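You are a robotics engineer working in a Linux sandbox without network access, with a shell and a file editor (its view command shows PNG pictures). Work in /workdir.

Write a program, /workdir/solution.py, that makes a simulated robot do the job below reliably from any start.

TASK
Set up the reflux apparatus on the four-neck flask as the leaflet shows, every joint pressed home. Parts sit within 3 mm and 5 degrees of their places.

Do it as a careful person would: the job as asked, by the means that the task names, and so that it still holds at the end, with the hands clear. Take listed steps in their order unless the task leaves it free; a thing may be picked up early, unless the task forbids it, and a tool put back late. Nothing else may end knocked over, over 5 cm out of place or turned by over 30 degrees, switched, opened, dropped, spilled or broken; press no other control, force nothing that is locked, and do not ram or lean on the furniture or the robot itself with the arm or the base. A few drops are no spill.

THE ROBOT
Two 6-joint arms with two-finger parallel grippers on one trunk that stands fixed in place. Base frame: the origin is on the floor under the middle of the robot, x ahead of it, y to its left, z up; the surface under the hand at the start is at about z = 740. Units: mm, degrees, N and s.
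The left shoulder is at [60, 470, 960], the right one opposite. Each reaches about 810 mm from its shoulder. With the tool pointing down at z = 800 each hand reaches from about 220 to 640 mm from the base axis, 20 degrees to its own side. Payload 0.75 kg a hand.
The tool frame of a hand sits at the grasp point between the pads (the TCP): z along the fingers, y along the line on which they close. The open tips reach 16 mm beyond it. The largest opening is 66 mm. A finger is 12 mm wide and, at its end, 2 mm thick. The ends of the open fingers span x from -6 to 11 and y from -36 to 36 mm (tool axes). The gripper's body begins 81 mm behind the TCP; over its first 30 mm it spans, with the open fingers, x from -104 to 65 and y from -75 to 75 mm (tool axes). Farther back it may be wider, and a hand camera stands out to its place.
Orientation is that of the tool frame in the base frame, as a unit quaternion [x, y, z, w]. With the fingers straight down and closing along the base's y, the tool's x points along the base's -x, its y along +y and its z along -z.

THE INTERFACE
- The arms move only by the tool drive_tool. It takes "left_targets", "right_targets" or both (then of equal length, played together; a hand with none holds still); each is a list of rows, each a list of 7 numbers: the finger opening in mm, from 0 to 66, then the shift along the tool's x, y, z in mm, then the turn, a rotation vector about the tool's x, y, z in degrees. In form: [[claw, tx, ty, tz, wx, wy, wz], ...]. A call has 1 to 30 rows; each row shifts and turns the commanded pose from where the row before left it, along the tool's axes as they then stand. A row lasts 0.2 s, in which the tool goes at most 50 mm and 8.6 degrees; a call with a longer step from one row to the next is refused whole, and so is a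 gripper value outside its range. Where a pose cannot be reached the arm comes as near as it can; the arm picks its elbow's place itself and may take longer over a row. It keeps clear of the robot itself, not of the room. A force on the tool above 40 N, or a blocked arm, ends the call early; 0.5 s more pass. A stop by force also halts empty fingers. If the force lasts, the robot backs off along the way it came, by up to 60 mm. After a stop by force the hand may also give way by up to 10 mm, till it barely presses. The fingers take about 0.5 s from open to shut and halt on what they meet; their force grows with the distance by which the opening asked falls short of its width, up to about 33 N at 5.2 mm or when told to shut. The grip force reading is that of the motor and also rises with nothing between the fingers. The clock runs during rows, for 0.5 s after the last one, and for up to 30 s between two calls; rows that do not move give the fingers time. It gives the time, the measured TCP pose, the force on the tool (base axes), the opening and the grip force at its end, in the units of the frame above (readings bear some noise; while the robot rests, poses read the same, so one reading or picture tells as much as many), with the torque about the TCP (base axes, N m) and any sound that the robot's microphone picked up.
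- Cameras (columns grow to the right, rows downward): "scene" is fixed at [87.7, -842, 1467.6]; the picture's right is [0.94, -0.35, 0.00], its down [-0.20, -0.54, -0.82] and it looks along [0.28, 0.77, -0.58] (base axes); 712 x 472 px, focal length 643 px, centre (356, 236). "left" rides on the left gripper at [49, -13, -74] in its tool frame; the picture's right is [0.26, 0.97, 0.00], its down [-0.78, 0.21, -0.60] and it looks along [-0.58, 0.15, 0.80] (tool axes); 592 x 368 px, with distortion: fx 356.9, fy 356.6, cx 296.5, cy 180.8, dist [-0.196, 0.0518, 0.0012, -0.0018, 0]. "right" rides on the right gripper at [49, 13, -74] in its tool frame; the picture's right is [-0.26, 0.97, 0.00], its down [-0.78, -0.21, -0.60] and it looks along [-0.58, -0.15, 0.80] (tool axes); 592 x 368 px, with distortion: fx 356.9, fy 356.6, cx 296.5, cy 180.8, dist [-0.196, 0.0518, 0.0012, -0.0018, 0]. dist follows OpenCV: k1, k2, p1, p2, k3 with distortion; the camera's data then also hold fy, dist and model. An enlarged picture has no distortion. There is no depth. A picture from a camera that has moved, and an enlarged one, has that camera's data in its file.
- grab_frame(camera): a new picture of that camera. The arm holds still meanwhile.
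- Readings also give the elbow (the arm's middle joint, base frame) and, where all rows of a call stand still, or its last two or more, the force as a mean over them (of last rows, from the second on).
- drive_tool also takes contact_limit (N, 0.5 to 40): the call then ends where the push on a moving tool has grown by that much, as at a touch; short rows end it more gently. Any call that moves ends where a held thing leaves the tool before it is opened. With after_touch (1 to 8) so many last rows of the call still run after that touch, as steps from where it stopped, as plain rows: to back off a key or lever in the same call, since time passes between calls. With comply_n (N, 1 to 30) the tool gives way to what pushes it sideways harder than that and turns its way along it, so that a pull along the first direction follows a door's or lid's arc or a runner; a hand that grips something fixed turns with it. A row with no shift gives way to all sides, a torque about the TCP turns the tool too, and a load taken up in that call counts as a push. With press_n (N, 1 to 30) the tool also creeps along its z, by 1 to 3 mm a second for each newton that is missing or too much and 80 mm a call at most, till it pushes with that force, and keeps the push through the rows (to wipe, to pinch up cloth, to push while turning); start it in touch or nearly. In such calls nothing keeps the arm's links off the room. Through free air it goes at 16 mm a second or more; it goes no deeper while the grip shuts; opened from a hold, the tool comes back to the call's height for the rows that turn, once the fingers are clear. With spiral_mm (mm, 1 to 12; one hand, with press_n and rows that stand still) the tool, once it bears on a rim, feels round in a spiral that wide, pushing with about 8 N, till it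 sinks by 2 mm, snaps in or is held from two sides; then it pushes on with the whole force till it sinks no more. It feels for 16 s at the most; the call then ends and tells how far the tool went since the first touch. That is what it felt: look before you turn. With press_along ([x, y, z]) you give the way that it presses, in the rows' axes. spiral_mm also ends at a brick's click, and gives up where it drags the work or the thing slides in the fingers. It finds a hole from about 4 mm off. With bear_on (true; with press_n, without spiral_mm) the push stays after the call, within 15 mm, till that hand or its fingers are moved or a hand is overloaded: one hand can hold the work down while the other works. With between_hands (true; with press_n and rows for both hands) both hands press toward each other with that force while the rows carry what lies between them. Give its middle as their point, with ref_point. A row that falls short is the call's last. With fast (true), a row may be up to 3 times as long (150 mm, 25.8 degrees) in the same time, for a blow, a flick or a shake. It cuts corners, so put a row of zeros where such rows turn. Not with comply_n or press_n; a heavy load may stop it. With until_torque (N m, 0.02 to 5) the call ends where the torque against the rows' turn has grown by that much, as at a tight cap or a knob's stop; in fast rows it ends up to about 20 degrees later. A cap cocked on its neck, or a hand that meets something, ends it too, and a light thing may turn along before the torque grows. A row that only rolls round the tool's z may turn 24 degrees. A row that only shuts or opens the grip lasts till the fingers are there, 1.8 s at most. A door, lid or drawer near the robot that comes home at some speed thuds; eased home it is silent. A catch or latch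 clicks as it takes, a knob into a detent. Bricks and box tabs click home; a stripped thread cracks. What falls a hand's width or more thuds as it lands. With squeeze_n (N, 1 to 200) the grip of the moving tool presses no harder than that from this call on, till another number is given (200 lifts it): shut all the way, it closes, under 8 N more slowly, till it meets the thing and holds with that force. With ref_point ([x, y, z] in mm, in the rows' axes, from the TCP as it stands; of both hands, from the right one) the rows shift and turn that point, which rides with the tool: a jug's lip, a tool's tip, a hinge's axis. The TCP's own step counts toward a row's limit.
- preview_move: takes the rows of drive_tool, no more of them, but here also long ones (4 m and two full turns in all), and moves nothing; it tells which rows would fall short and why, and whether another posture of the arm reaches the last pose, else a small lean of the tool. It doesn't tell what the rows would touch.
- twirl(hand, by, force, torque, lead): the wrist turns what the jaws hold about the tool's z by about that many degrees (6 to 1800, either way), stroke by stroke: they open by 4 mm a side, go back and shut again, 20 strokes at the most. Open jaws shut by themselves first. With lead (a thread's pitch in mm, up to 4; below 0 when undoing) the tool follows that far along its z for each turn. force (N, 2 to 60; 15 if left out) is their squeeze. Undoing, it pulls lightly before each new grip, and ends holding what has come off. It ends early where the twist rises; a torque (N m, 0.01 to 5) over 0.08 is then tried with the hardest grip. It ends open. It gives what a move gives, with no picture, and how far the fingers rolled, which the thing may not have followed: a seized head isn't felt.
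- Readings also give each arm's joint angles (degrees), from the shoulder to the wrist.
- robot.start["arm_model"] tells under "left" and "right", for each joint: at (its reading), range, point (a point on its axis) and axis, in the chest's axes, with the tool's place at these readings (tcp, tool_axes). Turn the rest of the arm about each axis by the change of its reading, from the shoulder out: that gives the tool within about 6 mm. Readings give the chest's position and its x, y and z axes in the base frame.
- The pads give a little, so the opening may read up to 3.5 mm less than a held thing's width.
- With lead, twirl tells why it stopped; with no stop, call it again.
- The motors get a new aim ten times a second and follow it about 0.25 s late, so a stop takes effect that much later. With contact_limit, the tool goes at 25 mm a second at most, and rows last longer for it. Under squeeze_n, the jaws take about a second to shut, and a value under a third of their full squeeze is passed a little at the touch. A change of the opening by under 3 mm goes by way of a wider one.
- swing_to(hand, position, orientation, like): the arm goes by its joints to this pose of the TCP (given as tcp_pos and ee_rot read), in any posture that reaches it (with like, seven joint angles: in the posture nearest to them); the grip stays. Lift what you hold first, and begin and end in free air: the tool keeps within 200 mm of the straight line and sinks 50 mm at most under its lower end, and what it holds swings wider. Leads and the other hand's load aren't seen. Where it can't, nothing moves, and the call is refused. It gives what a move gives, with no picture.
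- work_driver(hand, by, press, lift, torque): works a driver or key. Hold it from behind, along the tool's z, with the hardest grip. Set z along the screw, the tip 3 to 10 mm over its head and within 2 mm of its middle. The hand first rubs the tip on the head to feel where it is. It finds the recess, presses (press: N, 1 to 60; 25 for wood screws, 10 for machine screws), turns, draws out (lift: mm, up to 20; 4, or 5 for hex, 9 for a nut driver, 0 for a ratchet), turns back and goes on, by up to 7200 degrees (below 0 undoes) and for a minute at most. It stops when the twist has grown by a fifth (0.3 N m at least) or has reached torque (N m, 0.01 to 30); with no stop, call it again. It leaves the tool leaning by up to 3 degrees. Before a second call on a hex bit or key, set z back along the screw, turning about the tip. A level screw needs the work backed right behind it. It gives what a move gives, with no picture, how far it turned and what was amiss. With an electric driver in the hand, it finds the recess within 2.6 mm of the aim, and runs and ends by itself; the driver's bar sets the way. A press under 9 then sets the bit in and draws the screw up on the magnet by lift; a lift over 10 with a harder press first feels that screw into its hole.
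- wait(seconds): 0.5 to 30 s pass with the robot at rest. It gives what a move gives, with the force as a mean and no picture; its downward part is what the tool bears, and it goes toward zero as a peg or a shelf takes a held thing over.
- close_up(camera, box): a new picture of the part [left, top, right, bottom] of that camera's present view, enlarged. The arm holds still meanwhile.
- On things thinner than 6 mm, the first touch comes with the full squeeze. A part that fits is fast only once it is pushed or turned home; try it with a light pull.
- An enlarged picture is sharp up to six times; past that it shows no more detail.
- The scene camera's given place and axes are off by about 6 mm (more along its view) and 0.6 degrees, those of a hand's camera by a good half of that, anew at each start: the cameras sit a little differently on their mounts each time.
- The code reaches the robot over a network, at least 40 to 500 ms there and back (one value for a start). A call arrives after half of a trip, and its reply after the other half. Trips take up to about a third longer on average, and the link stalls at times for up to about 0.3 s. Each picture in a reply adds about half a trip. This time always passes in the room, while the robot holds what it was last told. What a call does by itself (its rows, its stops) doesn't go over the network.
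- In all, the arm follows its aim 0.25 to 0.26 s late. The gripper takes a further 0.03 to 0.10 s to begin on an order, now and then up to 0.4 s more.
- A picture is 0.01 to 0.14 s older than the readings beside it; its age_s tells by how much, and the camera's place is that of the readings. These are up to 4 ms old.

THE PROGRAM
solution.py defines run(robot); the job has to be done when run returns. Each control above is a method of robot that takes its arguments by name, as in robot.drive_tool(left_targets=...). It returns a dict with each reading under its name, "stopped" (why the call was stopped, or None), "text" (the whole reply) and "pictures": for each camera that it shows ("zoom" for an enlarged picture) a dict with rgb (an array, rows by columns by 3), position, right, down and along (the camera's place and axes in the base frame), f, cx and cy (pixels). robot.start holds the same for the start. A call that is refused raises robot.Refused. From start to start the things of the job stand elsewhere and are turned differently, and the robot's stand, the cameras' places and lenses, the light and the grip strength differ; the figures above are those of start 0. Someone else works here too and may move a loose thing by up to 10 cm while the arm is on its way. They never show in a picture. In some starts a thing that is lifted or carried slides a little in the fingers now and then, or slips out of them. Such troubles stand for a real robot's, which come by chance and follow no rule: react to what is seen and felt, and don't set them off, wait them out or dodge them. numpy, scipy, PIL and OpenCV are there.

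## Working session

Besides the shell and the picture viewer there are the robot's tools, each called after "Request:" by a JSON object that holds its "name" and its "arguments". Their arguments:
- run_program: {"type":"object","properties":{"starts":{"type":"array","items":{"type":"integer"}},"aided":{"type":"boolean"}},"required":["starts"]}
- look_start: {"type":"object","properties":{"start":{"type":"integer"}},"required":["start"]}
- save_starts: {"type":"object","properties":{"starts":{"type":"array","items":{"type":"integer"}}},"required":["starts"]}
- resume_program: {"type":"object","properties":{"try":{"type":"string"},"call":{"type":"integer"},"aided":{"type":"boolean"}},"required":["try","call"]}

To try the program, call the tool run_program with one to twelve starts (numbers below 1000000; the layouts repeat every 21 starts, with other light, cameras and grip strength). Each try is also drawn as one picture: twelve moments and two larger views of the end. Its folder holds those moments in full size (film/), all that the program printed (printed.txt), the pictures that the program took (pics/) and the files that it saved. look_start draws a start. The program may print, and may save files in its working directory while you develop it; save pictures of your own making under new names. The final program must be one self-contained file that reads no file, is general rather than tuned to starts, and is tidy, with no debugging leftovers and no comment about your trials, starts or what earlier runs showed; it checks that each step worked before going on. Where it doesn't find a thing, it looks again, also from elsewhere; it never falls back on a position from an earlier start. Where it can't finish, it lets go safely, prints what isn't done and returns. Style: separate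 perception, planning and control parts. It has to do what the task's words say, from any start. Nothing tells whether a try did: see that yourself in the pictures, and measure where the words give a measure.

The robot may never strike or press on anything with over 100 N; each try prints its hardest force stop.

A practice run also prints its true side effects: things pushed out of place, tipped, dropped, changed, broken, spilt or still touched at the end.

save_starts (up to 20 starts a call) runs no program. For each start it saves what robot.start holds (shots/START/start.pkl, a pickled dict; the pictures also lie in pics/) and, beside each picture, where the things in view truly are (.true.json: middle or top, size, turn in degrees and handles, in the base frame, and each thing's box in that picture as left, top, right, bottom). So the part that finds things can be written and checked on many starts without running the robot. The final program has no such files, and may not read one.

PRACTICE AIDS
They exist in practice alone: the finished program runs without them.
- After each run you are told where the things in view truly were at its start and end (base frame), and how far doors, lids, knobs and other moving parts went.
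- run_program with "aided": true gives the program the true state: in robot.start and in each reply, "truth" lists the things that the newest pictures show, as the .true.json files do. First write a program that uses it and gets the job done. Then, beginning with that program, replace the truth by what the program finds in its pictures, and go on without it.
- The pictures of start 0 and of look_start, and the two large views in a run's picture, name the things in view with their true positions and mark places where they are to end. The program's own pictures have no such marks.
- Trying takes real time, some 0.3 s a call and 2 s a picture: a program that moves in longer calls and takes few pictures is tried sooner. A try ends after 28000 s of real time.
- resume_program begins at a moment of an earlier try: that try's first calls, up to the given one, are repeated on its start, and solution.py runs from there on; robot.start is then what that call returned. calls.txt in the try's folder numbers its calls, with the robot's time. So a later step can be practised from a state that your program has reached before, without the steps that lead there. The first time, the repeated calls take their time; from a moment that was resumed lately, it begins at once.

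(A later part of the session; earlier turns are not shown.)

```bash
cd /workdir && cat src/20_kinematics.py src/22_body.py src/40_space.py src/60_arm.py
```

```text
class Kinematics:
    """One arm's geometry. Joint angles are six, in degrees, signed as on the right arm."""

    def __init__(self, start, hand):
        model = start['arm_model'][hand]
        chest = pose(np.transpose(start['chest axes']), start['chest position'])
        used = [0, 1, 3, 4, 5, 6]
        self.signs = np.array([-1, 1, 1, -1, 1, -1]) if hand == 'left' else np.ones(6)
        points = carry(chest, np.array(model['point'])[used])
        self.shoulder, elbow, wrist = points[1], points[2], points[4]
        self.upper, self.fore = norm(elbow - self.shoulder), norm(wrist - elbow)
        self.hand = norm(carry(chest, model['tcp']) - wrist)
        self.crank = np.degrees(np.arctan2(60, 300))
        self.low, self.high = np.array(model['range'], float)[used].T

    def joints(self, reply, hand):
        return np.array(reply[hand + '_joint angles'])[[0, 1, 3, 4, 5, 6]] * self.signs

    def chain(self, q):
        """The elbow's and the wrist's places and the tool's pose."""
        q = np.asarray(q, float)
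        waist = about(2, q[..., 0])
        elbow = self.shoulder + self.upper * (waist @ about(1, q[..., 1] + self.crank))[..., 2]
        forearm = waist @ about(1, q[..., 1] + q[..., 2])
        wrist = elbow + self.fore * forearm[..., 2]
        tool = forearm @ about(2, q[..., 3]) @ about(1, q[..., 4]) @ about(2, q[..., 5])
        return elbow, wrist, pose(tool, wrist + self.hand * tool[..., 2])

    def forward(self, q):
        return self.chain(q)[2]

    def postures(self, tool):
        """Both wrist postures for tool poses, shape (..., 2, 6); NaN out of reach."""
        reach = tool[..., :3, 3] - self.hand * tool[..., :3, 2] - self.shoulder
        span = norm(reach)
        with np.errstate(invalid='ignore'):
            lift = np.arccos((self.upper ** 2 + span ** 2 - self.fore ** 2) / (2 * self.upper * span))
            bend = np.arccos((span ** 2 - self.upper ** 2 - self.fore ** 2) / (2 * self.upper * self.fore))
        q0 = heading(reach)
        q1 = np.degrees(np.arctan2(norm(reach[..., :2]), reach[..., 2]) - lift) - self.crank
        q2 = np.degrees(bend) + self.crank
        rest = np.swapaxes(about(2, q0) @ about(1, q1 + q2), -1, -2) @ tool[..., :3, :3]
        q3 = heading(rest[..., 2])
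        q4 = np.degrees(np.arctan2(norm(rest[..., :2, 2]), rest[..., 2, 2]))
        q5 = np.degrees(np.arctan2(rest[..., 2, 1], -rest[..., 2, 0]))
        return np.stack([np.stack([q0, q1, q2, q3, q4, q5], -1),
                         np.stack([q0, q1, q2, wrapped(q3 + 180), -q4, wrapped(q5 + 180)], -1)], -2)

    def nearest(self, tool, q):
        """The postures for tool poses that continue q, whatever the joints' ranges."""
        q = np.asarray(q, float)[..., None, :]
        options = q + wrapped(self.postures(tool) - q)
        second = norm(options[..., 1, :] - q[..., 0, :]) < norm(options[..., 0, :] - q[..., 0, :])
        return np.where(second[..., None], options[..., 1, :], options[..., 0, :])

    def room(self, q):
        """Degrees left to the nearest end of a joint's range; negative out of reach."""
        stretch = np.array([0, 0, 22, 0, 0, 0])
        return np.nan_to_num(np.minimum(q - self.low - stretch, self.high - q).min(-1), nan=-99)

    def loads(self, q):
        """Torques of the arm's own weight on its joints, in N m."""
        elbow, wrist, tool = self.chain(q)
        side = about(2, q[..., 0])[..., 1]
        pitch = (tool[..., :3, :3] @ about(2, -q[..., 5]))[..., 1]
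        axes = [UP, side, side, unit(wrist - elbow), pitch, tool[..., :3, 2]]
        pivots = [self.shoulder, self.shoulder, elbow, wrist, wrist, wrist]
        links = [(1, 0.8, (self.shoulder + elbow) / 2), (2, 0.7, (elbow + wrist) / 2),
                 (5, 0.9, carry(tool, (-15, 0, -100)))]
        return np.stack([sum(mass * (np.cross(middle - pivots[j], -0.0098 * UP) * axes[j]).sum(-1)
                             for last, mass, middle in links if j <= last) for j in range(6)], -1)
PLATFORM = Solids(pose(place=(-130, 0, TABLE)), (300, 700, 98, 0, 0))


def hand_balls(hand, opening):
    """Balls that cover a gripper, in its tool frame: centre, radius, extra margin."""
    finger = [(14, 4.2, 1.2, 2), (9, 5, 2, 2.8), (3, 6, 3, 3.8), (-5, 7, 4.5, 5), (-16, 8, 7, 7),
              (-29, 9.5, 10, 9), (-44, 12, 13, 11), (-60, 11, 14, 11)]
    balls = [(x * spread, side * (opening / 2 + out), z, radius, min(3, max(0, -z / 15)))
             for z, spread, out, radius in finger for side in (1, -1) for x in ((-1, 0, 1) if z > 5 else (-1, 1))]
    balls += [(x, y, -83, 18, 6) for x in (-7, 7) for y in np.linspace(-62, 62, 6)]
    balls += [(32, 0, -85, 14, 5), (52, 13 if hand == 'right' else -13, -82, 17, 5), (-48, 0, -115, 20, 6),
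              (-75, 0, -111, 29, 7), (-98, 0, -111, 29, 7)]
    return np.array(balls + [(-5, 0, z, 35, 7) for z in (-118, -145, -172)], float)


def link_balls(kinematics, q):
    """The tool's pose, and balls that cover the forearm and the upper arm: centres and radius."""
    elbow, wrist, tool = kinematics.chain(q)
    share = np.linspace(0, 1, 8)[:-1, None]
    fore = wrist[..., None, :] + share * (elbow - wrist)[..., None, :]
    upper = elbow[..., None, :] + share * (kinematics.shoulder - elbow)[..., None, :]
    return tool, np.concatenate([fore, upper], -2), 40.0


def arm_solids(kinematics, hand, q, opening, margin=1.0):
    """An arm as it stands in the way of something else."""
    tool, links, radius = link_balls(kinematics, q)
    balls = hand_balls(hand, opening)
    column = Solids(pose(place=kinematics.shoulder - 90 * UP), (85, -1, 135, 0, 0))
    return column + Solids.balls(np.r_[carry(tool, balls[:, :3]), links],
                                 np.r_[balls[:, 3] + margin * balls[:, 4], np.full(len(links), radius + margin * 12)])
# --------------------------------------------------------------------------
# Planning
# --------------------------------------------------------------------------
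class Space:
    """How far one arm, with its opening and its load, stays from everything else."""

    FAR = 40.0
    LEAST_ROOM = 6.0
    SINGULAR = 12.0
    NEAREST_LOAD = 235.0

    def __init__(self, kinematics, hand, obstacles, opening, load=None):
        self.kinematics, self.obstacles = kinematics, obstacles
        balls = hand_balls(hand, opening)
        self.bulky = balls[balls[:, 2] < -70][:-3]
        self.load = np.zeros((0, 4)) if load is None else load
        self.centres = np.r_[balls[:, :3], self.load[:, :3]]
        self.radii = np.r_[balls[:, 3] + balls[:, 4], self.load[:, 3]]

    def _free(self, centres, radii):
        table = np.maximum(centres[..., 2] - radii - TABLE, -1e3)
        return np.minimum(self.obstacles.distance(centres, radii, self.FAR), table).min(-1)

    def hand_clearance(self, tool):
        return self._free(carry(tool, self.centres), self.radii)

    def arm_clearance(self, q):
        """Of the links from the room, and of the hand from its own arm; negative past a joint's end."""
        room = self.kinematics.room(q)
        tool, links, radius = link_balls(self.kinematics, np.nan_to_num(q))
        own = np.r_[self.bulky[:, :4], self.load]
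        apart = norm(carry(tool, own[:, :3])[..., None, :] - links[..., None, 1:, :]) - own[:, 3:] - radius
        behind = carry(tool, self.centres[[0, -1]])[..., 0].min(-1) - 110
        free = np.minimum.reduce([self._free(links, radius + 12), 5 * apart.min((-1, -2)), behind])
        return np.where(room > self.LEAST_ROOM, free, -50.0)

    def clearance(self, q):
        return np.minimum(self.arm_clearance(q), self.hand_clearance(self.kinematics.forward(np.nan_to_num(q))))

    def steady(self, q):
        """Whether postures keep away from a stretched wrist, where small moves need large turns."""
        return np.abs(np.nan_to_num(q[..., 4])) > self.SINGULAR + 4

    def route(self, start, goal, rng, tries=400):
        """Corner postures of a clear path, or None."""
        return Router(self, start, goal).search(rng, tries)


class Router:
    """Grows two trees of postures toward each other, then cuts the path short."""

    REACH = np.array([7.0, 7.0, 6.0, 3.0, 3.5, 1.5])    # mm of travel for each degree
    WIDE = 28.0

    def __init__(self, space, start, goal):
        self.space, self.ends = space, np.array([start, goal])
        self.slack = np.maximum(space.clearance(self.ends), -15) - 1
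        self.places = self._landmarks(self.ends)

    def _landmarks(self, q):
        return carry(self.space.kinematics.forward(q), [(0, 0, 0), (-90, 0, -110), (0, 70, -80)])

    def _length(self, step):
        return norm(step * self.REACH)

    def _clear_share(self, a, b):
        """The share of the way from a to b that keeps its distance, which grows away from the ends."""
        count = int(self._length(b - a) / 14) + 1
        q = a + (b - a) * np.arange(1, count + 1)[:, None] / count
        away = norm(self._landmarks(q)[:, None] - self.places).max(-1)
        fine = self.space.clearance(q) >= np.minimum((self.slack + 0.2 * away).min(1), self.WIDE)
        if abs(b[3] - a[3]) > 0.4 * abs(b[4] - a[4]):
            fine &= np.abs(q[:, 4]) > min(self.space.SINGULAR, np.abs(self.ends[:, 4]).min() - 1)
        if len(self.space.load):
            loads = carry(self.space.kinematics.forward(np.r_[self.ends, q]), self.space.load[:, :3].mean(0))
            fine &= loads[2:, 0] > min(self.space.NEAREST_LOAD + 40, loads[:2, 0].min() - 10)
        return 1.0 if fine.all() else max(0, fine.argmin() - 1) / count

    def _sample(self, rng):
        share = rng.random()
        spread = rng.choice([0.25, 0.6, 1.2]) * np.array([25, 25, 25, 40, 40, 50])
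        return self.ends[0] + share * (self.ends[1] - self.ends[0]) + spread * rng.normal(size=6) - [0, 8, 4, 0, 0, 0]

    def _grow(self, tree, target):
        nearest = min(tree, key=lambda path: self._length(path[-1] - target))
        share = self._clear_share(nearest[-1], target)
        if share > 0:
            tree.append(nearest + [nearest[-1] + share * (target - nearest[-1])])
        return share

    def search(self, rng, tries):
        if self._clear_share(*self.ends) == 1:
            return list(self.ends)
        trees = [[[self.ends[0]]], [[self.ends[1]]]]
        for turn in range(tries):
            first, second = trees[turn % 2], trees[1 - turn % 2]
            if self._grow(first, self._sample(rng)) > 0 and self._grow(second, first[-1][-1]) == 1:
                return self._shorten(trees[0][-1] + trees[1][-1][-2::-1], rng)
        return None

    def _shorten(self, path, rng):
        for _ in range(30):
            if len(path) < 3:
                break
            i, j = sorted(rng.choice(len(path) - 1, 2, replace=False))
            a, b = (path[k] + share * (path[k + 1] - path[k]) for k, share in zip((i, j), rng.random(2)))
            if self._clear_share(a, b) == 1:
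                path = path[:i + 1] + [a, b] + path[j + 1:]
        k = 1
        while k < len(path) - 1:
            if self._clear_share(path[k - 1], path[k + 1]) == 1:
                del path[k]
            else:
                k += 1
        return path
# --------------------------------------------------------------------------
# Control
# --------------------------------------------------------------------------
class Setback(Exception):
    """A step did not come out as it was meant to."""


class Arm:
    """Drives one arm, making up for the sag and the friction of its soft joints."""

    SAG = np.array([0, 0.16, 0.15, 0.5, 0.35, 0.5])             # degrees for each N m of weight
    FRICTION = np.array([0.33, 0.25, 0.47, 0.12, 0.04, 0.12])   # degrees
    LOADED_FRICTION = np.array([0, 0.055, 0, 0, 0, 0])          # degrees for each N m
    STIFFNESS = np.array([1.3, 3.1, 3.3, 0.7, 1.05, 0.37])      # N m for each degree
    WIDEST = 66.0

    def __init__(self, robot, hand):
        self.robot, self.hand = robot, hand
        self.kinematics = Kinematics(robot.start, hand)
        self.offset = np.zeros(6)       # true joint angles less their readings
        self.side = np.zeros(6)         # the way that each joint moved last
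        self.claw = self.WIDEST
        self.sounds = []
        self._read(robot.start)
        self.aim = self.reading + self._lead(self.reading)

    def _read(self, reply):
        hand = self.hand
        tool = pose(Rotation.from_quat(reply[hand + '_ee_rot']).as_matrix(), reply[hand + '_tcp_pos'])
        coarse = self.kinematics.joints(reply, hand)
        fine = self.kinematics.nearest(tool, coarse)
        self.reading = fine if np.abs(fine - coarse).max() < 0.6 else coarse
        self.force, self.width = np.array(reply[hand + '_ft_force']), reply[hand + '_grip_width']
        self.stopped, self.text = reply.get('stopped'), reply.get('text', '')
        for line in self.text.splitlines():
            if line.startswith('heard:'):
                self.sounds += re.findall('[a-z]+', line[6:])

    @property
    def q(self):
        return self.reading + self.offset

    @property
    def tool(self):
        return self.kinematics.forward(self.q)

    def _lead(self, q):
        """How far the command has to lie ahead of joints that move the way they last did."""
        loads = self.kinematics.loads(q)
        return -self.SAG * loads + (self.FRICTION + self.LOADED_FRICTION * np.abs(loads)) * self.side

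    def _rows(self, aims):
        """Rows from the present command through the aims, rounded as the robot rounds them."""
        rows, last, commanded = [], self.aim, self.kinematics.forward(self.aim)
        for aim in aims:
            step = gap(self.kinematics.forward(last), self.kinematics.forward(aim))
            count = int(max(norm(step[:3]) / 47, norm(step[3:]) / 8.2)) + 1
            for share in np.arange(1, count + 1) / count:
                move = inverse(commanded) @ self.kinematics.forward(last + share * (aim - last))
                shift, turn = move[:3, 3].round(1), turn_of(move[:3, :3]).round(2)
                commanded = commanded @ pose(rotation(turn), shift)
                rows.append([float(value) for value in (self.claw, *shift, *turn)])
            last = aim
        return rows

    def _send(self, aims, **options):
        rows = self._rows(aims)
        for first in range(0, len(rows), 30):
            self._read(self.robot.drive_tool(**{self.hand + '_targets': rows[first:first + 30]}, **options))
            if self.stopped:
                self.aim, self.side = self.reading.copy(), np.zeros(6)
                return
        self.aim = aims[-1]

    def _aims(self, path):
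        aims = []
        for q, step in zip(path, np.diff(np.r_[[self.q], path], axis=0)):
            self.side = np.where(np.abs(step) > 0.01, np.sign(step), self.side)
            aims.append(q - self.offset + self._lead(q))
        return aims

    def follow(self, path):
        """Goes through free air by way of these postures, one for each row."""
        travel = np.abs(path[-1] - self.q).max()
        self._send(self._aims(path))
        if self.stopped:
            raise Setback(f'the {self.hand} arm was stopped: {self.stopped}')
        miss = self.q - path[-1]
        self.aim = self.aim + miss * min(1.0, 0.5 + travel / 10)
        if np.abs(miss).max() > 6:
            raise Setback(f'the {self.hand} arm did not get where it was sent')

    def travel(self, corners, speed=1.0):
        """Goes along straight lines between postures, easing into and out of each call."""
        fine = [self.q]
        for a, b in zip([self.q, *corners], corners):
            count = int(np.abs(b - a).max()) + 1
            fine += list(a + (b - a) * np.arange(1, count + 1)[:, None] / count)
        fine = np.array(fine)
        tools = self.kinematics.forward(fine)
        turns = norm(turn_of(tools[1:, :3, :3] @ np.swapaxes(tools[:-1, :3, :3], 1, 2)))
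        times = np.maximum.reduce([norm(np.diff(tools[:, :3, 3], axis=0)) / 36, turns / 7,
                                   np.abs(np.diff(fine, axis=0)).max(1) / 8]) / speed
        clock = np.r_[0, np.cumsum(times + 1e-6)]
        legs = np.linspace(0, clock[-1], int(clock[-1] / 22) + 2)
        for begin, end in zip(legs, legs[1:]):
            count = int(end - begin) + 4
            pace = np.minimum(np.minimum(np.arange(count) + 1, count - np.arange(count)) / 4, 1)
            moments = begin + (end - begin) * np.cumsum(pace) / pace.sum()
            self.follow(np.stack([np.interp(moments, clock, angles) for angles in fine.T], 1))

    def grip(self, opening, rows=3, **options):
        self.claw = float(np.clip(opening, 0, self.WIDEST))
        self._send([self.aim] * rows, **options)
```

```bash
cd /workdir && cat dev/survey.py dev/rec.py dev/load.py dev/exp.py
```

```text
from load import *
from rec import Recorder
NAMES={'red septum':'septum','thermometer adapter':'adapter','dropping funnel':'funnel','bulb condenser':'condenser','yellow thermometer':'thermometer','green stopper':'stopper','drying tube':'drying tube'}
def camT(p): return pose(Rotation.from_matrix(np.column_stack([p['right'],p['down'],p['along']])).as_matrix(),p['position'])
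def run(robot,N=64):
    R=Recorder(robot); arms={h:Arm(R,h) for h in HANDS}; rng=np.random.default_rng(int(abs(R.start['left_tcp_pos'][1]*10)))
    mount={h:inverse(arms[h].tool)@camT(R.start['pictures'][h]) for h in HANDS}; things={}; orange=[]; wide=dict(R.start['pictures'])
    def note():
        for t in R.truth:
            k=t['name'] if t['name'] in NAMES else (t['name'],round(t['size'][2]),round(t['centre'][1]/200) if t['name']=='leaflet' else 0); things[k]=t
    def shot(cam,box=None):
        r=R.grab_frame(camera=cam) if box is None else R.close_up(camera=cam,box=[float(b) for b in box]); note(); p=r['pictures'][cam if box is None else 'zoom']
        if box is None: wide[cam]=p
        H=cv2.cvtColor(p['rgb'],cv2.COLOR_RGB2HSV); m=((H[...,0]>12)&(H[...,0]<23)&(H[...,1]>100)&(H[...,2]>90)).astype('u1'); n,_,st,ce=cv2.connectedComponentsWithStats(m); T=camT(p)
        for s,c in zip(st[1:],ce[1:]):
            d=T[:3,:3]@[(c[0]-p['cx'])/p['f'],(c[1]-p['cy'])/p['f'],1]; z=(812-T[2,3])/d[2]; X=T[:3,3]+z*d
            if z>0 and 1500<s[4]*(z/p['f'])**2<6000 and 300<X[0]<600 and abs(X[1])<350: orange.append(X)
    def space(h,high):
        o=HANDS[h=='left']; S=arm_solids(arms[o].kinematics,o,arms[o].q,66,2)+PLATFORM+Solids(pose(place=(760,0,1000)),(45,2000,1000,0,0))
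        if high: S+=Solids(pose(place=(500,0,740)),(300,2000,250,0,0))+Solids(pose(place=(700,0,740)),(120,2000,270,0,0))
        else:
            S+=Solids(pose(place=(*np.median(orange,0)[:2],740))@pose(place=(20,0,0)),(105,-1,240,0,0))+Solids(pose(place=(500,-850,740)),(300,300,200,0,0))+Solids(pose(place=(500,850,740)),(300,250,200,0,0))
            for t in things.values():
                if t['name']=='leaflet': S+=SHAPES['leaflet'].solids.at(upright(*t['centre'][:2],740,t['yaw']+90))
                elif t['tilt']>3: S+=Solids(pose(place=t['centre']),(t['size'][2]/2,-1,t['foot_top_z'][1]-t['centre'][2],0,0))
                else: S+=Solids(upright(*t['centre'],t['yaw']),(*np.array(t['size'])/2,0,0))
        S.sizes[:,4]+=12
        return Space(arms[h].kinematics,h,S,66)
    def view(h,target,near,far,high):
        sp=space(h,high); n=300; a=arms[h]
        C=about(2,rng.uniform(-180,180,n))@about(1,90+rng.uniform(8,80,n))@about(2,np.where(rng.random(n)<.7,rng.normal(-90,30,n),rng.uniform(-180,180,n)))
        d=np.exp(rng.uniform(np.log(near),np.log(far)))*rng.uniform(.9,1.3,n); ray=unit(np.c_[rng.normal(0,.12,n),rng.normal(-.12,.12,n),np.ones(n)])
        q=a.kinematics.postures(pose(C,target-d[:,None]*np.einsum('nij,nj->ni',C,ray))@inverse(mount[h])).reshape(-1,6)
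        q=q[(a.kinematics.room(q)>10)&sp.steady(q)]
        if not len(q): return False
        q=q[(sp.clearance(q)>18)&(a.kinematics.forward(q)[:,2,3]>800)]
        for g in q[np.argsort(norm((q-a.q)*[2,2,2,1,1,.6])+rng.uniform(0,200,len(q)))][:2]:
            r=sp.route(a.q,g,rng,120)
            if r:
                a.claw=float(rng.choice([66,66,66,66,66,66,66,50,32,25]))
                try: a.travel(r[1:])
                except Setback as e: print(e,a.q-g,g,'|',[l for l in a.text.split('\n') if not l.startswith(('left_','right_','chest','time'))]); a.aim=a.reading.copy()
                return True
        return False
    def zoom(cam,target,lo,hi):
        p=wide[cam]; T=camT(p) if cam=='scene' else arms[cam].tool@mount[cam]; Y=carry(inverse(T),target); u=Y[:2]/Y[2]*p['f']+[p['cx'],p['cy']]; W=np.array(p['rgb'].shape[1::-1])
        z=np.clip(np.exp(rng.uniform(np.log(lo),np.log(hi)))*Y[2]/p['f'],1.4,6); half=W/z/2
        if Y[2]<0 or (u<0).any() or (u>W).any(): return
        u=np.clip(u+rng.normal(size=2)*half*.25,half,W-half); shot(cam,np.r_[u-half,u+half])
    def pick():
        x=rng.random(); P=[t for k,t in things.items() if k in NAMES]; O=[t for k,t in things.items() if k not in NAMES and abs(t['centre'][1])<600]
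        if x<.25 and orange: return np.r_[np.median(orange,0)[:2],880]
        L=P if x<.88 else O; w=np.array([3. if t['tilt']>3 else 1 for t in L]); t=L[rng.choice(len(L),p=w/w.sum())]; return np.array(t['centre'])+[0,0,rng.uniform(-.3,.3)*t['size'][2]*(t['tilt']<3)]
    R.truth=R.start['truth']; note(); R.grab_frame(camera='scene')
    for h,x,y in (('left',400,600),('right',400,-600),('left',450,350),('right',450,-300),('left',450,100),('right',450,-100),('left',560,150),('right',560,-150),('left',330,50),('right',330,-50)):
        if view(h,np.array([x,y,760.]),380,480,True): shot(h)
    shot('scene'); print(np.median(orange,0),len(orange),len(things))
    for i in range(N):
        t=pick(); H=list(HANDS) if rng.random()<.5+t[1]/700 else list(HANDS[::-1])
        for h in H:
            if view(h,t,130,430,False):
                shot(h)
                if rng.random()<.35: zoom(h,t,1.3,3.2)
                break
        if rng.random()<.2: zoom('scene',pick(),.8,2.5)
    shot('scene'); pickle.dump(np.median(orange,0),open('stand.pkl','wb'))
import pickle,cv2,numpy as np,time
class Recorder:
    """dev only: passes calls through and logs pictures with readings and truth"""
    def __init__(s,robot):
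        s.robot=robot; s.start=robot.start; s.Refused=robot.Refused; s.last={k:v for k,v in robot.start.items() if k not in('pictures',)}; s.pics=[]; s.note={}; s.truth=list(robot.start.get('truth') or []); s.calls=0; s.f=open('pics.pkl','wb')
        pickle.dump({k:v for k,v in robot.start.items() if k!='pictures'},s.f); s.wide={}
        for cam,p in robot.start['pictures'].items(): s.keep(cam,None,p,robot.start.get('truth'))
    def keep(s,cam,box,p,truth):
        d={k:v for k,v in p.items() if k!='rgb'}
        d.update(cam=cam,box=box,truth=truth,call=s.calls,note=pickle.loads(pickle.dumps(s.note() if callable(s.note) else s.note)),read={k:v for k,v in s.last.items() if k.startswith(('left','right','time'))},size=p['rgb'].shape[1::-1],
          jpg=cv2.imencode('.jpg',p['rgb'][...,::-1],[cv2.IMWRITE_JPEG_QUALITY,96,cv2.IMWRITE_JPEG_SAMPLING_FACTOR,cv2.IMWRITE_JPEG_SAMPLING_FACTOR_444])[1])
        pickle.dump(d,s.f); s.f.flush()
    def __getattr__(s,name):
        def call(**kw):
            s.calls+=1; r=getattr(s.robot,name)(**kw)
            if 'left_tcp_pos' in r: s.last=r
            for k,p in (r.get('pictures') or {}).items(): s.keep(kw.get('camera',k),kw.get('box'),p,r.get('truth'))
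            if r.get('pictures'): s.truth=r.get('truth') or []
            return r
        return call
def read(path):
    out=[]
    with open(path,'rb') as f:
        try:
            while True: out.append(pickle.load(f))
        except (EOFError,pickle.UnpicklingError): pass
    return out[0],out[1:]
def rgb(p): return cv2.imdecode(p['jpg'],1)[...,::-1].copy()
import glob,pickle,sys,time,os,json
def source(upto='99'):
    return [f for f in sorted(glob.glob('/workdir/src/*.py')) if os.path.basename(f)[:2]<=upto]
for _f in source(os.environ.get('UPTO','99')): exec(compile(open(_f).read(),_f,'exec'),globals())
np.set_printoptions(precision=2,suppress=True,linewidth=200)
import sys; sys.path.insert(0,'/workdir/dev')
from load import *
SAG=np.array([0,.16,.15,.5,.35,.5]); FRIC=np.array([.33,.25,.47,.12,.04,.12]); EPS=np.array([.15,.2,.2,.5,.5,.5])
OFF0={'right':np.array([0.35,0,-0.3,-1.37,1.37,-0.5]),'left':np.array([0.8,0.8,-0.5,-3,1.1,-2.75])*[-1,1,1,-1,1,-1]}
class XArm:
    def __init__(s,robot,h):
        s.robot=robot;s.h=h;s.k=Kinematics(robot.start,h);s.read(robot.start);s.aim=s.q.copy();s.claw=66.;s.play=np.zeros(6);s.off=OFF0[h].copy()
    def read(s,r):
        s.r=r;h=s.h; s.T=pose(Rotation.from_quat(r[h+'_ee_rot']).as_matrix(),r[h+'_tcp_pos']); s.q=s.k.nearest(s.T,s.k.joints(r,h)); s.F=np.array(r[h+'_ft_force']); s.w=r[h+'_grip_width']
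    def true(s): return s.k.forward(s.q+s.off)
    def jq(s,T,near=None): return s.k.nearest(T,s.q if near is None else near)-s.off
    def send(s,aims,**kw):
        rows=[];cur=s.aim;T=s.k.forward(cur)
        for a in aims:
            g=gap(s.k.forward(cur),s.k.forward(a)); n=int(max(norm(g[:3])/45,norm(g[3:])/8,abs(a-cur).max()/10))+1
            for i in range(n):
                d=inverse(T)@s.k.forward(cur+(a-cur)*(i+1)/n); t=d[:3,3].round(1); w=turn_of(d[:3,:3]).round(2); T=T@pose(rotation(w),t); rows.append([float(s.claw),*map(float,t),*map(float,w)])
            cur=a
        for i in range(0,len(rows),30):
            s.read(s.robot.drive_tool(**{s.h+'_targets':rows[i:i+30]},**kw))
            if s.r['stopped']: print('STOP',s.r['stopped']); s.aim=s.q.copy(); return
        s.aim=cur
    def lead(s,q):
        ld=s.k.loads(q); return -SAG*ld+(FRIC+[0,.055,0,0,0,0]*abs(ld))*s.play
    def follow(s,qs,sync=True,extra=0,**kw):
        qs=np.array(qs); assert (s.k.room(qs)>0).all(),qs
        aims=[]; q0=s.q
        for q,d in zip(qs,np.diff(np.r_[[s.q],qs],axis=0)):
            s.play=np.where(abs(d)>.01,np.sign(d),s.play); aims.append(q+s.lead(q)+extra)
        s.send(aims,**kw)
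        if sync and not s.r['stopped']: s.aim=s.aim+(s.q-qs[-1])*min(1,.5+abs(qs[-1]-q0).max()/10)
    def delta(s,T,point):
        A=s.true(); J=np.stack([np.r_[carry(B,point)-carry(A,point),gap(A,B)[3:]]/.01 for B in s.k.forward(s.q+s.off+.01*np.eye(6))],1)
        e=np.r_[carry(T,point)-carry(A,point),gap(A,T)[3:]]; free=np.ones(6,bool)
        for _ in range(4):
            d=np.zeros(6); d[free]=np.linalg.lstsq(J[:,free],e,rcond=.003)[0]; free[:3]&=~((d*s.play<0)&(abs(d)<.35))[:3]
        return d
    def step(s,T,point,**kw):
        d=s.delta(T,point); s.follow([s.q+d*u for u in (.6,1)],**kw); return carry(s.true(),point)-carry(T,point)
    def joint(s,q,step=6):
        n=int(abs(q-s.q).max()/step)+2; t=np.arange(1,n+1)/n; s.follow(s.q+(q-s.q)*(t*t*(3-2*t))[:,None])
    def line(s,T,step=15,**kw):
        A=s.true(); g=gap(A,T); n=int(max(norm(g[:3])/step,norm(g[3:])/5))+2; t=np.arange(1,n+1)/n; qs=[];q=s.q
        for u in t*t*(3-2*t): q=s.jq(nudged(A,g*u),q); qs.append(q)
        s.follow(qs,**kw)
    def settle(s,T,point=(0,0,0),tol=.8,n=5):
        E=[]
        for i in range(n+1):
            e=carry(T,point)-carry(s.true(),point); E.append(round(float(norm(e)),1))
            if norm(e)<tol or i==n: break
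            s.step(T,point)
        return E
    def grip(s,w,**kw): s.claw=w; s.send([s.aim]*4,**kw)
    def still(s,n=3,**kw):
        s.read(s.robot.drive_tool(**{s.h+'_targets':[[float(s.claw),0,0,0,0,0,0]]*n},**kw)); return s.r
    def jac(s):
        T=s.k.forward(s.q); return np.stack([gap(T,s.k.forward(s.q+.01*e))/.01 for e in np.eye(6)],1)
    def txt(s):
        return ' | '.join(l for l in s.r['text'].split('\n') if not l.startswith(('left_','right_','chest','time','left joints','right joints')))
def truth(robot,name,cam='scene'):
    r=robot.grab_frame(camera=cam); t=[t for t in r['truth'] if name in t['name']]
    return (np.array(t[0]['centre']),t[0]['tilt'],t[0]['yaw'],t[0]['size']) if t else None
def toolR(az,pitch,roll=0): return about(2,az)@about(1,180-pitch)@about(2,roll)
def neck(S,k):
    if k=='C': return S@pose(np.eye(3),(0,0,159))
    az={'L':90,'F':180,'R':270}[k]; return S@pose(about(2,az))@pose(about(1,28),(49.1,0,145))
```

Request:
{"name": "run_program", "arguments": {"starts": [1019,1020,1021,1022,1023,1024,1025,1026,1027], "aided": true}}

```text
start 1019: the program ran to its end; ended at 370 s after 184 calls; force stops 0; side effects: none; picture: runs/020_start1019/film.png
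truly, at the start (base frame, mm): red septum middle [319.0, -197.0, 761.0], turned -96.0 degrees; thermometer adapter middle [296.0, -390.0, 751.0], turned -2.0 degrees; dropping funnel middle [317.0, -10.0, 830.0], turned 106.0 degrees; bulb condenser middle [591.0, 161.0, 834.0], turned -108.0 degrees; yellow thermometer middle [394.0, 126.0, 861.0], turned -106.0 degrees; drying tube middle [360.0, -124.0, 783.0], turned -145.0 degrees; glassware holder middle [394.0, 126.0, 782.0], turned -106.0 degrees; glassware holder middle [388.0, -314.0, 759.0], turned -92.0 degrees; scrap tray middle [365.0, 345.0, 754.0], turned -90.0 degrees; clogged cartridge middle [520.0, 330.0, 770.0], turned -90.0 degrees
truly, at the end (base frame, mm): red septum middle [319.0, -197.0, 761.0], turned -96.0 degrees; thermometer adapter middle [296.0, -390.0, 751.0], turned -2.0 degrees; dropping funnel middle [317.0, -10.0, 830.0], turned 106.0 degrees; bulb condenser middle [591.0, 161.0, 834.0], turned -108.0 degrees; yellow thermometer middle [394.0, 126.0, 861.0], turned -106.0 degrees; green stopper middle [476.0, -14.0, 762.0], turned 151.0 degrees; drying tube middle [360.0, -124.0, 783.0], turned -145.0 degrees; glassware holder middle [388.0, -314.0, 759.0], turned -92.0 degrees; glassware holder middle [394.0, 126.0, 782.0], turned -106.0 degrees; leaflet middle [674.0, -158.0, 873.0], turned -91.0 degrees
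[438.85 -99.04 812.  ] 5 14

start 1020: the program ran to its end; ended at 297 s after 177 calls; force stops 0; side effects: none; picture: runs/020_start1020/film.png
truly, at the start (base frame, mm): red septum middle [455.0, -51.0, 761.0], turned -32.0 degrees; thermometer adapter middle [541.0, -24.0, 769.0], turned -14.0 degrees; dropping funnel middle [327.0, -90.0, 830.0], turned -71.0 degrees; bulb condenser middle [324.0, 123.0, 834.0], turned -117.0 degrees; yellow thermometer middle [435.0, 74.0, 861.0], turned -78.0 degrees; green stopper middle [401.0, -39.0, 762.0], turned 96.0 degrees; drying tube middle [407.0, -277.0, 783.0], turned -30.0 degrees; glassware holder middle [435.0, 74.0, 782.0], turned -78.0 degrees; scrap tray middle [365.0, 295.0, 754.0], turned -90.0 degrees; glassware holder middle [430.0, -350.0, 759.0], turned -90.0 degrees
truly, at the end (base frame, mm): red septum middle [455.0, -51.0, 761.0], turned -32.0 degrees; thermometer adapter middle [541.0, -24.0, 769.0], turned -14.0 degrees; dropping funnel middle [327.0, -90.0, 830.0], turned -71.0 degrees; bulb condenser middle [324.0, 123.0, 834.0], turned -117.0 degrees; yellow thermometer middle [435.0, 74.0, 861.0], turned -78.0 degrees; green stopper middle [401.0, -39.0, 762.0], turned 96.0 degrees; drying tube middle [407.0, -277.0, 783.0], turned -30.0 degrees; leaflet middle [689.0, 530.0, 873.0], turned -90.0 degrees; filter hood middle [500.0, 390.0, 784.0], turned -90.0 degrees; clogged cartridge middle [520.0, 280.0, 770.0], turned -90.0 degrees; filter base middle [460.0, 530.0, 817.0], turned -90.0 degrees; scrap tray middle [365.0, 295.0, 754.0], turned -90.0 degrees; glassware holder middle [430.0, -350.0, 759.0], turned -90.0 degrees
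[ 448.33 -162.22  812.  ] 6 17

start 1021: the program ran to its end; ended at 340 s after 176 calls; force stops 0; side effects: none; picture: runs/020_start1021/film.png
truly, at the start (base frame, mm): red septum middle [281.0, -120.0, 761.0], turned -165.0 degrees; thermometer adapter middle [466.0, -129.0, 781.0], turned 148.0 degrees; dropping funnel middle [395.0, 86.0, 830.0], turned 147.0 degrees; bulb condenser middle [512.0, 148.0, 834.0], turned -148.0 degrees; yellow thermometer middle [364.0, 152.0, 861.0], turned -101.0 degrees; green stopper middle [277.0, -370.0, 762.0], turned -85.0 degrees; drying tube middle [511.0, -301.0, 754.0], turned 145.0 degrees; filter base middle [410.0, 580.0, 817.0], turned -90.0 degrees; pressure plate middle [300.0, 690.0, 751.0], turned -90.0 degrees; clamp knob middle [300.0, 480.0, 754.0], turned -90.0 degrees; filter hood middle [450.0, 440.0, 784.0], turned -90.0 degrees; leaflet middle [639.0, 580.0, 873.0], turned -90.0 degrees; glassware holder middle [373.0, -238.0, 759.0], turned -104.0 degrees; leaflet middle [639.0, -182.0, 873.0], turned -91.0 degrees
truly, at the end (base frame, mm): red septum middle [281.0, -120.0, 761.0], turned -165.0 degrees; thermometer adapter middle [466.0, -129.0, 781.0], turned 148.0 degrees; dropping funnel middle [395.0, 86.0, 830.0], turned 147.0 degrees; bulb condenser middle [512.0, 148.0, 834.0], turned -148.0 degrees; yellow thermometer middle [364.0, 152.0, 861.0], turned -101.0 degrees; green stopper middle [277.0, -370.0, 762.0], turned -85.0 degrees; drying tube middle [511.0, -301.0, 754.0], turned 145.0 degrees; glassware holder middle [373.0, -238.0, 759.0], turned -104.0 degrees; leaflet middle [639.0, -182.0, 873.0], turned -91.0 degrees; scrap tray middle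 [315.0, 345.0, 754.0], turned -90.0 degrees; glassware holder middle [364.0, 152.0, 782.0], turned -101.0 degrees; clamp knob middle [300.0, 480.0, 754.0], turned -90.0 degrees; clogged cartridge middle [470.0, 330.0, 770.0], turned -90.0 degrees; filter hood middle [450.0, 440.0, 784.0], turned -90.0 degrees; white liner middle [415.0, -740.0, 785.0], turned -90.0 degrees
[ 373.66 -114.5   812.  ] 4 18
the left arm did not get where it was sent [  1.93 -16.22 -28.69  16.62  25.59 -69.44] [-38.83  12.32 140.69 -77.52 -28.89  75.64] | ["left joints allow a turn about the tool's z of: [180.0, -190.0]"]

start 1022: the program ran to its end; ended at 304 s after 183 calls; force stops 0; side effects: none; picture: runs/020_start1022/film.png
truly, at the start (base frame, mm): red septum middle [401.0, -337.0, 761.0], turned -90.0 degrees; thermometer adapter middle [477.0, -145.0, 769.0], turned -61.0 degrees; dropping funnel middle [282.0, 77.0, 830.0], turned 93.0 degrees; bulb condenser middle [405.0, -210.0, 780.0], turned -18.0 degrees; yellow thermometer middle [395.0, 195.0, 861.0], turned -101.0 degrees; green stopper middle [456.0, -218.0, 778.0], turned 124.0 degrees; drying tube middle [234.0, -290.0, 754.0], turned 95.0 degrees; glassware holder middle [399.0, -258.0, 759.0], turned -89.0 degrees; glassware holder middle [395.0, 195.0, 782.0], turned -101.0 degrees; leaflet middle [646.0, -174.0, 873.0], turned -91.0 degrees
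truly, at the end (base frame, mm): red septum middle [401.0, -337.0, 761.0], turned -90.0 degrees; thermometer adapter middle [477.0, -145.0, 769.0], turned -61.0 degrees; bulb condenser middle [405.0, -210.0, 780.0], turned -18.0 degrees; yellow thermometer middle [395.0, 195.0, 861.0], turned -101.0 degrees; drying tube middle [234.0, -290.0, 754.0], turned 95.0 degrees; clogged cartridge middle [470.0, 380.0, 770.0], turned -90.0 degrees; filter hood middle [450.0, 490.0, 784.0], turned -90.0 degrees; scrap tray middle [315.0, 395.0, 754.0], turned -90.0 degrees; glassware holder middle [399.0, -258.0, 759.0], turned -89.0 degrees; clamp knob middle [300.0, 530.0, 754.0], turned -90.0 degrees; glassware holder middle [395.0, 195.0, 782.0], turned -101.0 degrees; filter base middle [410.0, 630.0, 817.0], turned -90.0 degrees; leaflet middle [639.0, 630.0, 873.0], turned -90.0 degrees; pressure plate middle [300.0, 740.0, 751.0], turned -90.0 degrees; leaflet middle [646.0, -174.0, 873.0], turned -91.0 degrees
[411.14 -70.31 812.  ] 7 18

start 1023: the program ran to its end; ended at 332 s after 181 calls; force stops 0; side effects: none; picture: runs/020_start1023/film.png
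truly, at the start (base frame, mm): red septum middle [298.0, -205.0, 761.0], turned -34.0 degrees; thermometer adapter middle [306.0, 55.0, 769.0], turned 53.0 degrees; dropping funnel middle [562.0, 365.0, 830.0], turned -161.0 degrees; bulb condenser middle [316.0, 202.0, 834.0], turned -148.0 degrees; yellow thermometer middle [543.0, 304.0, 861.0], turned -97.0 degrees; green stopper middle [451.0, 5.0, 762.0], turned 144.0 degrees; drying tube middle [459.0, 219.0, 754.0], turned 2.0 degrees; glassware holder middle [405.0, -71.0, 759.0], turned -73.0 degrees; clamp knob middle [350.0, 680.0, 754.0], turned -90.0 degrees; scrap tray middle [365.0, 545.0, 754.0], turned -90.0 degrees; pressure plate middle [350.0, 890.0, 751.0], turned -90.0 degrees; filter base middle [460.0, 780.0, 817.0], turned -90.0 degrees
truly, at the end (base frame, mm): red septum middle [298.0, -205.0, 761.0], turned -34.0 degrees; thermometer adapter middle [306.0, 55.0, 769.0], turned 53.0 degrees; dropping funnel middle [562.0, 365.0, 830.0], turned -161.0 degrees; yellow thermometer middle [543.0, 304.0, 861.0], turned -97.0 degrees; green stopper middle [451.0, 5.0, 762.0], turned 144.0 degrees; drying tube middle [459.0, 219.0, 754.0], turned 2.0 degrees; clogged cartridge middle [520.0, 530.0, 770.0], turned -90.0 degrees; glassware holder middle [543.0, 304.0, 782.0], turned -97.0 degrees; liner lid middle [375.0, -540.0, 747.0], turned -90.0 degrees; white liner middle [465.0, -540.0, 785.0], turned -90.0 degrees; red gasket middle [350.0, -660.0, 769.0], turned -90.0 degrees; parts board middle [415.0, -660.0, 755.0], turned -90.0 degrees; leaflet middle [688.0, 780.0, 873.0], turned -90.0 degrees; glassware holder middle [405.0, -71.0, 759.0], turned -73.0 degrees
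[439.31 122.92 812.  ] 4 20

start 1024: the program ran to its end; ended at 319 s after 186 calls; force stops 0; side effects: none; picture: runs/020_start1024/film.png
truly, at the start (base frame, mm): red septum middle [290.0, -56.0, 761.0], turned 93.0 degrees; thermometer adapter middle [379.0, -373.0, 769.0], turned 12.0 degrees; dropping funnel middle [519.0, -1.0, 830.0], turned 122.0 degrees; bulb condenser middle [306.0, 125.0, 834.0], turned -154.0 degrees; yellow thermometer middle [443.0, 138.0, 861.0], turned -67.0 degrees; green stopper middle [494.0, -164.0, 774.0], turned -160.0 degrees; drying tube middle [342.0, -171.0, 783.0], turned -5.0 degrees; glassware holder middle [443.0, 138.0, 782.0], turned -67.0 degrees; glassware holder middle [430.0, -300.0, 759.0], turned -90.0 degrees
truly, at the end (base frame, mm): red septum middle [290.0, -56.0, 761.0], turned 93.0 degrees; thermometer adapter middle [379.0, -373.0, 769.0], turned 12.0 degrees; dropping funnel middle [519.0, -1.0, 830.0], turned 122.0 degrees; bulb condenser middle [306.0, 125.0, 834.0], turned -154.0 degrees; yellow thermometer middle [443.0, 138.0, 861.0], turned -67.0 degrees; green stopper middle [494.0, -164.0, 774.0], turned -160.0 degrees; drying tube middle [342.0, -171.0, 783.0], turned -5.0 degrees; leaflet middle [689.0, 580.0, 873.0], turned -90.0 degrees; filter hood middle [500.0, 440.0, 784.0], turned -90.0 degrees; filter base middle [460.0, 580.0, 817.0], turned -90.0 degrees; leaflet middle [688.0, -194.0, 873.0], turned -93.0 degrees; glassware holder middle [430.0, -300.0, 759.0], turned -90.0 degrees; clogged cartridge middle [520.0, 330.0, 770.0], turned -90.0 degrees; clamp knob middle [350.0, 480.0, 754.0], turned -90.0 degrees; pressure plate middle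 [350.0, 690.0, 751.0], turned -90.0 degrees; glassware holder middle [443.0, 138.0, 782.0], turned -67.0 degrees
[450.53 -83.77 812.  ] 6 18
the left arm did not get where it was sent [ -5.24   3.44  -6.79  -3.27 -21.17   1.13] [ -42.26  -53.54  147.79  -21.23   21.17 -155.83] | ["left hand out of reach, approached as far as the arm can: row 15 (row 15: the arm can't take that pose from this posture; short by 29.0 mm and 6.0 degrees)", "left joints allow a turn about the tool's z of: [360.0, -170.0]"]

start 1025: the program ran to its end; ended at 300 s after 198 calls; force stops 0; side effects: none; picture: runs/020_start1025/film.png
truly, at the start (base frame, mm): red septum middle [393.0, -264.0, 777.0], turned 178.0 degrees; thermometer adapter middle [295.0, -176.0, 769.0], turned -73.0 degrees; dropping funnel middle [288.0, 163.0, 846.0], turned -63.0 degrees; bulb condenser middle [492.0, 227.0, 834.0], turned 46.0 degrees; yellow thermometer middle [398.0, 142.0, 861.0], turned -81.0 degrees; green stopper middle [487.0, -316.0, 762.0], turned -78.0 degrees; drying tube middle [549.0, -181.0, 799.0], turned -27.0 degrees; glassware holder middle [443.0, -221.0, 759.0], turned -90.0 degrees; glassware holder middle [398.0, 142.0, 782.0], turned -81.0 degrees; leaflet middle [684.0, -164.0, 873.0], turned -90.0 degrees; scrap tray middle [365.0, 395.0, 754.0], turned -90.0 degrees
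truly, at the end (base frame, mm): red septum middle [393.0, -264.0, 777.0], turned 178.0 degrees; thermometer adapter middle [295.0, -176.0, 769.0], turned -73.0 degrees; dropping funnel middle [288.0, 163.0, 846.0], turned -63.0 degrees; bulb condenser middle [492.0, 227.0, 834.0], turned 46.0 degrees; yellow thermometer middle [398.0, 142.0, 861.0], turned -81.0 degrees; green stopper middle [487.0, -316.0, 762.0], turned -78.0 degrees; drying tube middle [549.0, -181.0, 799.0], turned -27.0 degrees; glassware holder middle [443.0, -221.0, 759.0], turned -90.0 degrees; leaflet middle [684.0, -164.0, 873.0], turned -90.0 degrees; glassware holder middle [398.0, 142.0, 782.0], turned -81.0 degrees
[453.64 -75.45 812.  ] 4 16
the right arm did not get where it was sent [  8.05 -15.14  20.27 -13.5  -26.46   9.01] [ 40.55   4.94 105.53  52.2   26.26 140.39] | ['right hand out of reach, approached as far as the arm can: row 17 (row 17: joint 6 at its end (1 is at the shoulder); short by 20.0 mm and 5.0 degrees)', "right joints allow a turn about the tool's z of: [160.0, -360.0]"]

start 1026: the program ran to its end; ended at 335 s after 177 calls; force stops 0; side effects: none; picture: runs/020_start1026/film.png
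truly, at the start (base frame, mm): red septum middle [521.0, -248.0, 762.0], turned 50.0 degrees; thermometer adapter middle [343.0, -125.0, 769.0], turned 49.0 degrees; dropping funnel middle [401.0, 271.0, 846.0], turned -74.0 degrees; bulb condenser middle [503.0, -177.0, 775.0], turned -101.0 degrees; yellow thermometer middle [441.0, 225.0, 861.0], turned -109.0 degrees; green stopper middle [376.0, -31.0, 762.0], turned -118.0 degrees; drying tube middle [393.0, 86.0, 783.0], turned -131.0 degrees; glassware holder middle [441.0, 225.0, 782.0], turned -109.0 degrees; glassware holder middle [390.0, -235.0, 759.0], turned -82.0 degrees; scrap tray middle [365.0, 445.0, 754.0], turned -90.0 degrees; clogged cartridge middle [520.0, 430.0, 770.0], turned -90.0 degrees; filter hood middle [500.0, 540.0, 784.0], turned -90.0 degrees
truly, at the end (base frame, mm): red septum middle [521.0, -248.0, 762.0], turned 50.0 degrees; thermometer adapter middle [343.0, -125.0, 769.0], turned 49.0 degrees; dropping funnel middle [401.0, 271.0, 846.0], turned -74.0 degrees; bulb condenser middle [503.0, -177.0, 775.0], turned -101.0 degrees; yellow thermometer middle [441.0, 225.0, 861.0], turned -109.0 degrees; green stopper middle [376.0, -31.0, 762.0], turned -118.0 degrees; drying tube middle [393.0, 86.0, 783.0], turned -131.0 degrees; glassware holder middle [390.0, -235.0, 759.0], turned -82.0 degrees; leaflet middle [683.0, -107.0, 873.0], turned -88.0 degrees; glassware holder middle [441.0, 225.0, 782.0], turned -109.0 degrees
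[440.23 -11.04 812.  ] 6 22

start 1027: the program ran to its end; ended at 282 s after 173 calls; force stops 0; side effects: none; picture: runs/020_start1027/film.png
truly, at the start (base frame, mm): red septum middle [302.0, 41.0, 761.0], turned 87.0 degrees; thermometer adapter middle [298.0, -132.0, 785.0], turned -48.0 degrees; dropping funnel middle [581.0, 263.0, 830.0], turned 46.0 degrees; bulb condenser middle [361.0, -7.0, 846.0], turned -113.0 degrees; yellow thermometer middle [446.0, 249.0, 861.0], turned -104.0 degrees; green stopper middle [380.0, -239.0, 778.0], turned -48.0 degrees; drying tube middle [400.0, -108.0, 753.0], turned -25.0 degrees; glassware holder middle [362.0, -192.0, 759.0], turned -118.0 degrees; clamp knob middle [300.0, 630.0, 754.0], turned -90.0 degrees; leaflet middle [622.0, -57.0, 873.0], turned -90.0 degrees; filter base middle [410.0, 730.0, 817.0], turned -90.0 degrees; pressure plate middle [300.0, 840.0, 751.0], turned -90.0 degrees; filter hood middle [450.0, 590.0, 784.0], turned -90.0 degrees; scrap tray middle [315.0, 495.0, 754.0], turned -90.0 degrees
truly, at the end (base frame, mm): red septum middle [302.0, 41.0, 761.0], turned 87.0 degrees; thermometer adapter middle [298.0, -132.0, 785.0], turned -48.0 degrees; dropping funnel middle [581.0, 263.0, 830.0], turned 46.0 degrees; bulb condenser middle [361.0, -7.0, 846.0], turned -113.0 degrees; yellow thermometer middle [446.0, 249.0, 861.0], turned -104.0 degrees; green stopper middle [380.0, -239.0, 778.0], turned -48.0 degrees; drying tube middle [400.0, -108.0, 753.0], turned -25.0 degrees; glassware holder middle [362.0, -192.0, 759.0], turned -118.0 degrees; leaflet middle [622.0, -57.0, 873.0], turned -90.0 degrees; glassware holder middle [446.0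, 249.0, 782.0], turned -104.0 degrees; white liner middle [415.0, -590.0, 785.0], turned -90.0 degrees; liner lid middle [325.0, -590.0, 747.0], turned -90.0 degrees
[387.56  66.04 812.  ] 3 21
the right arm did not get where it was sent [  38.13   11.14  -29.26  -89.4  -113.11   14.75] [ -8.93  10.66  90.36 -35.4  112.31 -62.35] | ["right hand out of reach, approached as far as the arm can: row 15 (row 15: the arm can't take that pose from this posture; short by 19.0 mm and 4.0 degrees)", "right joints allow a turn about the tool's z of: [360.0, -170.0]"]
```

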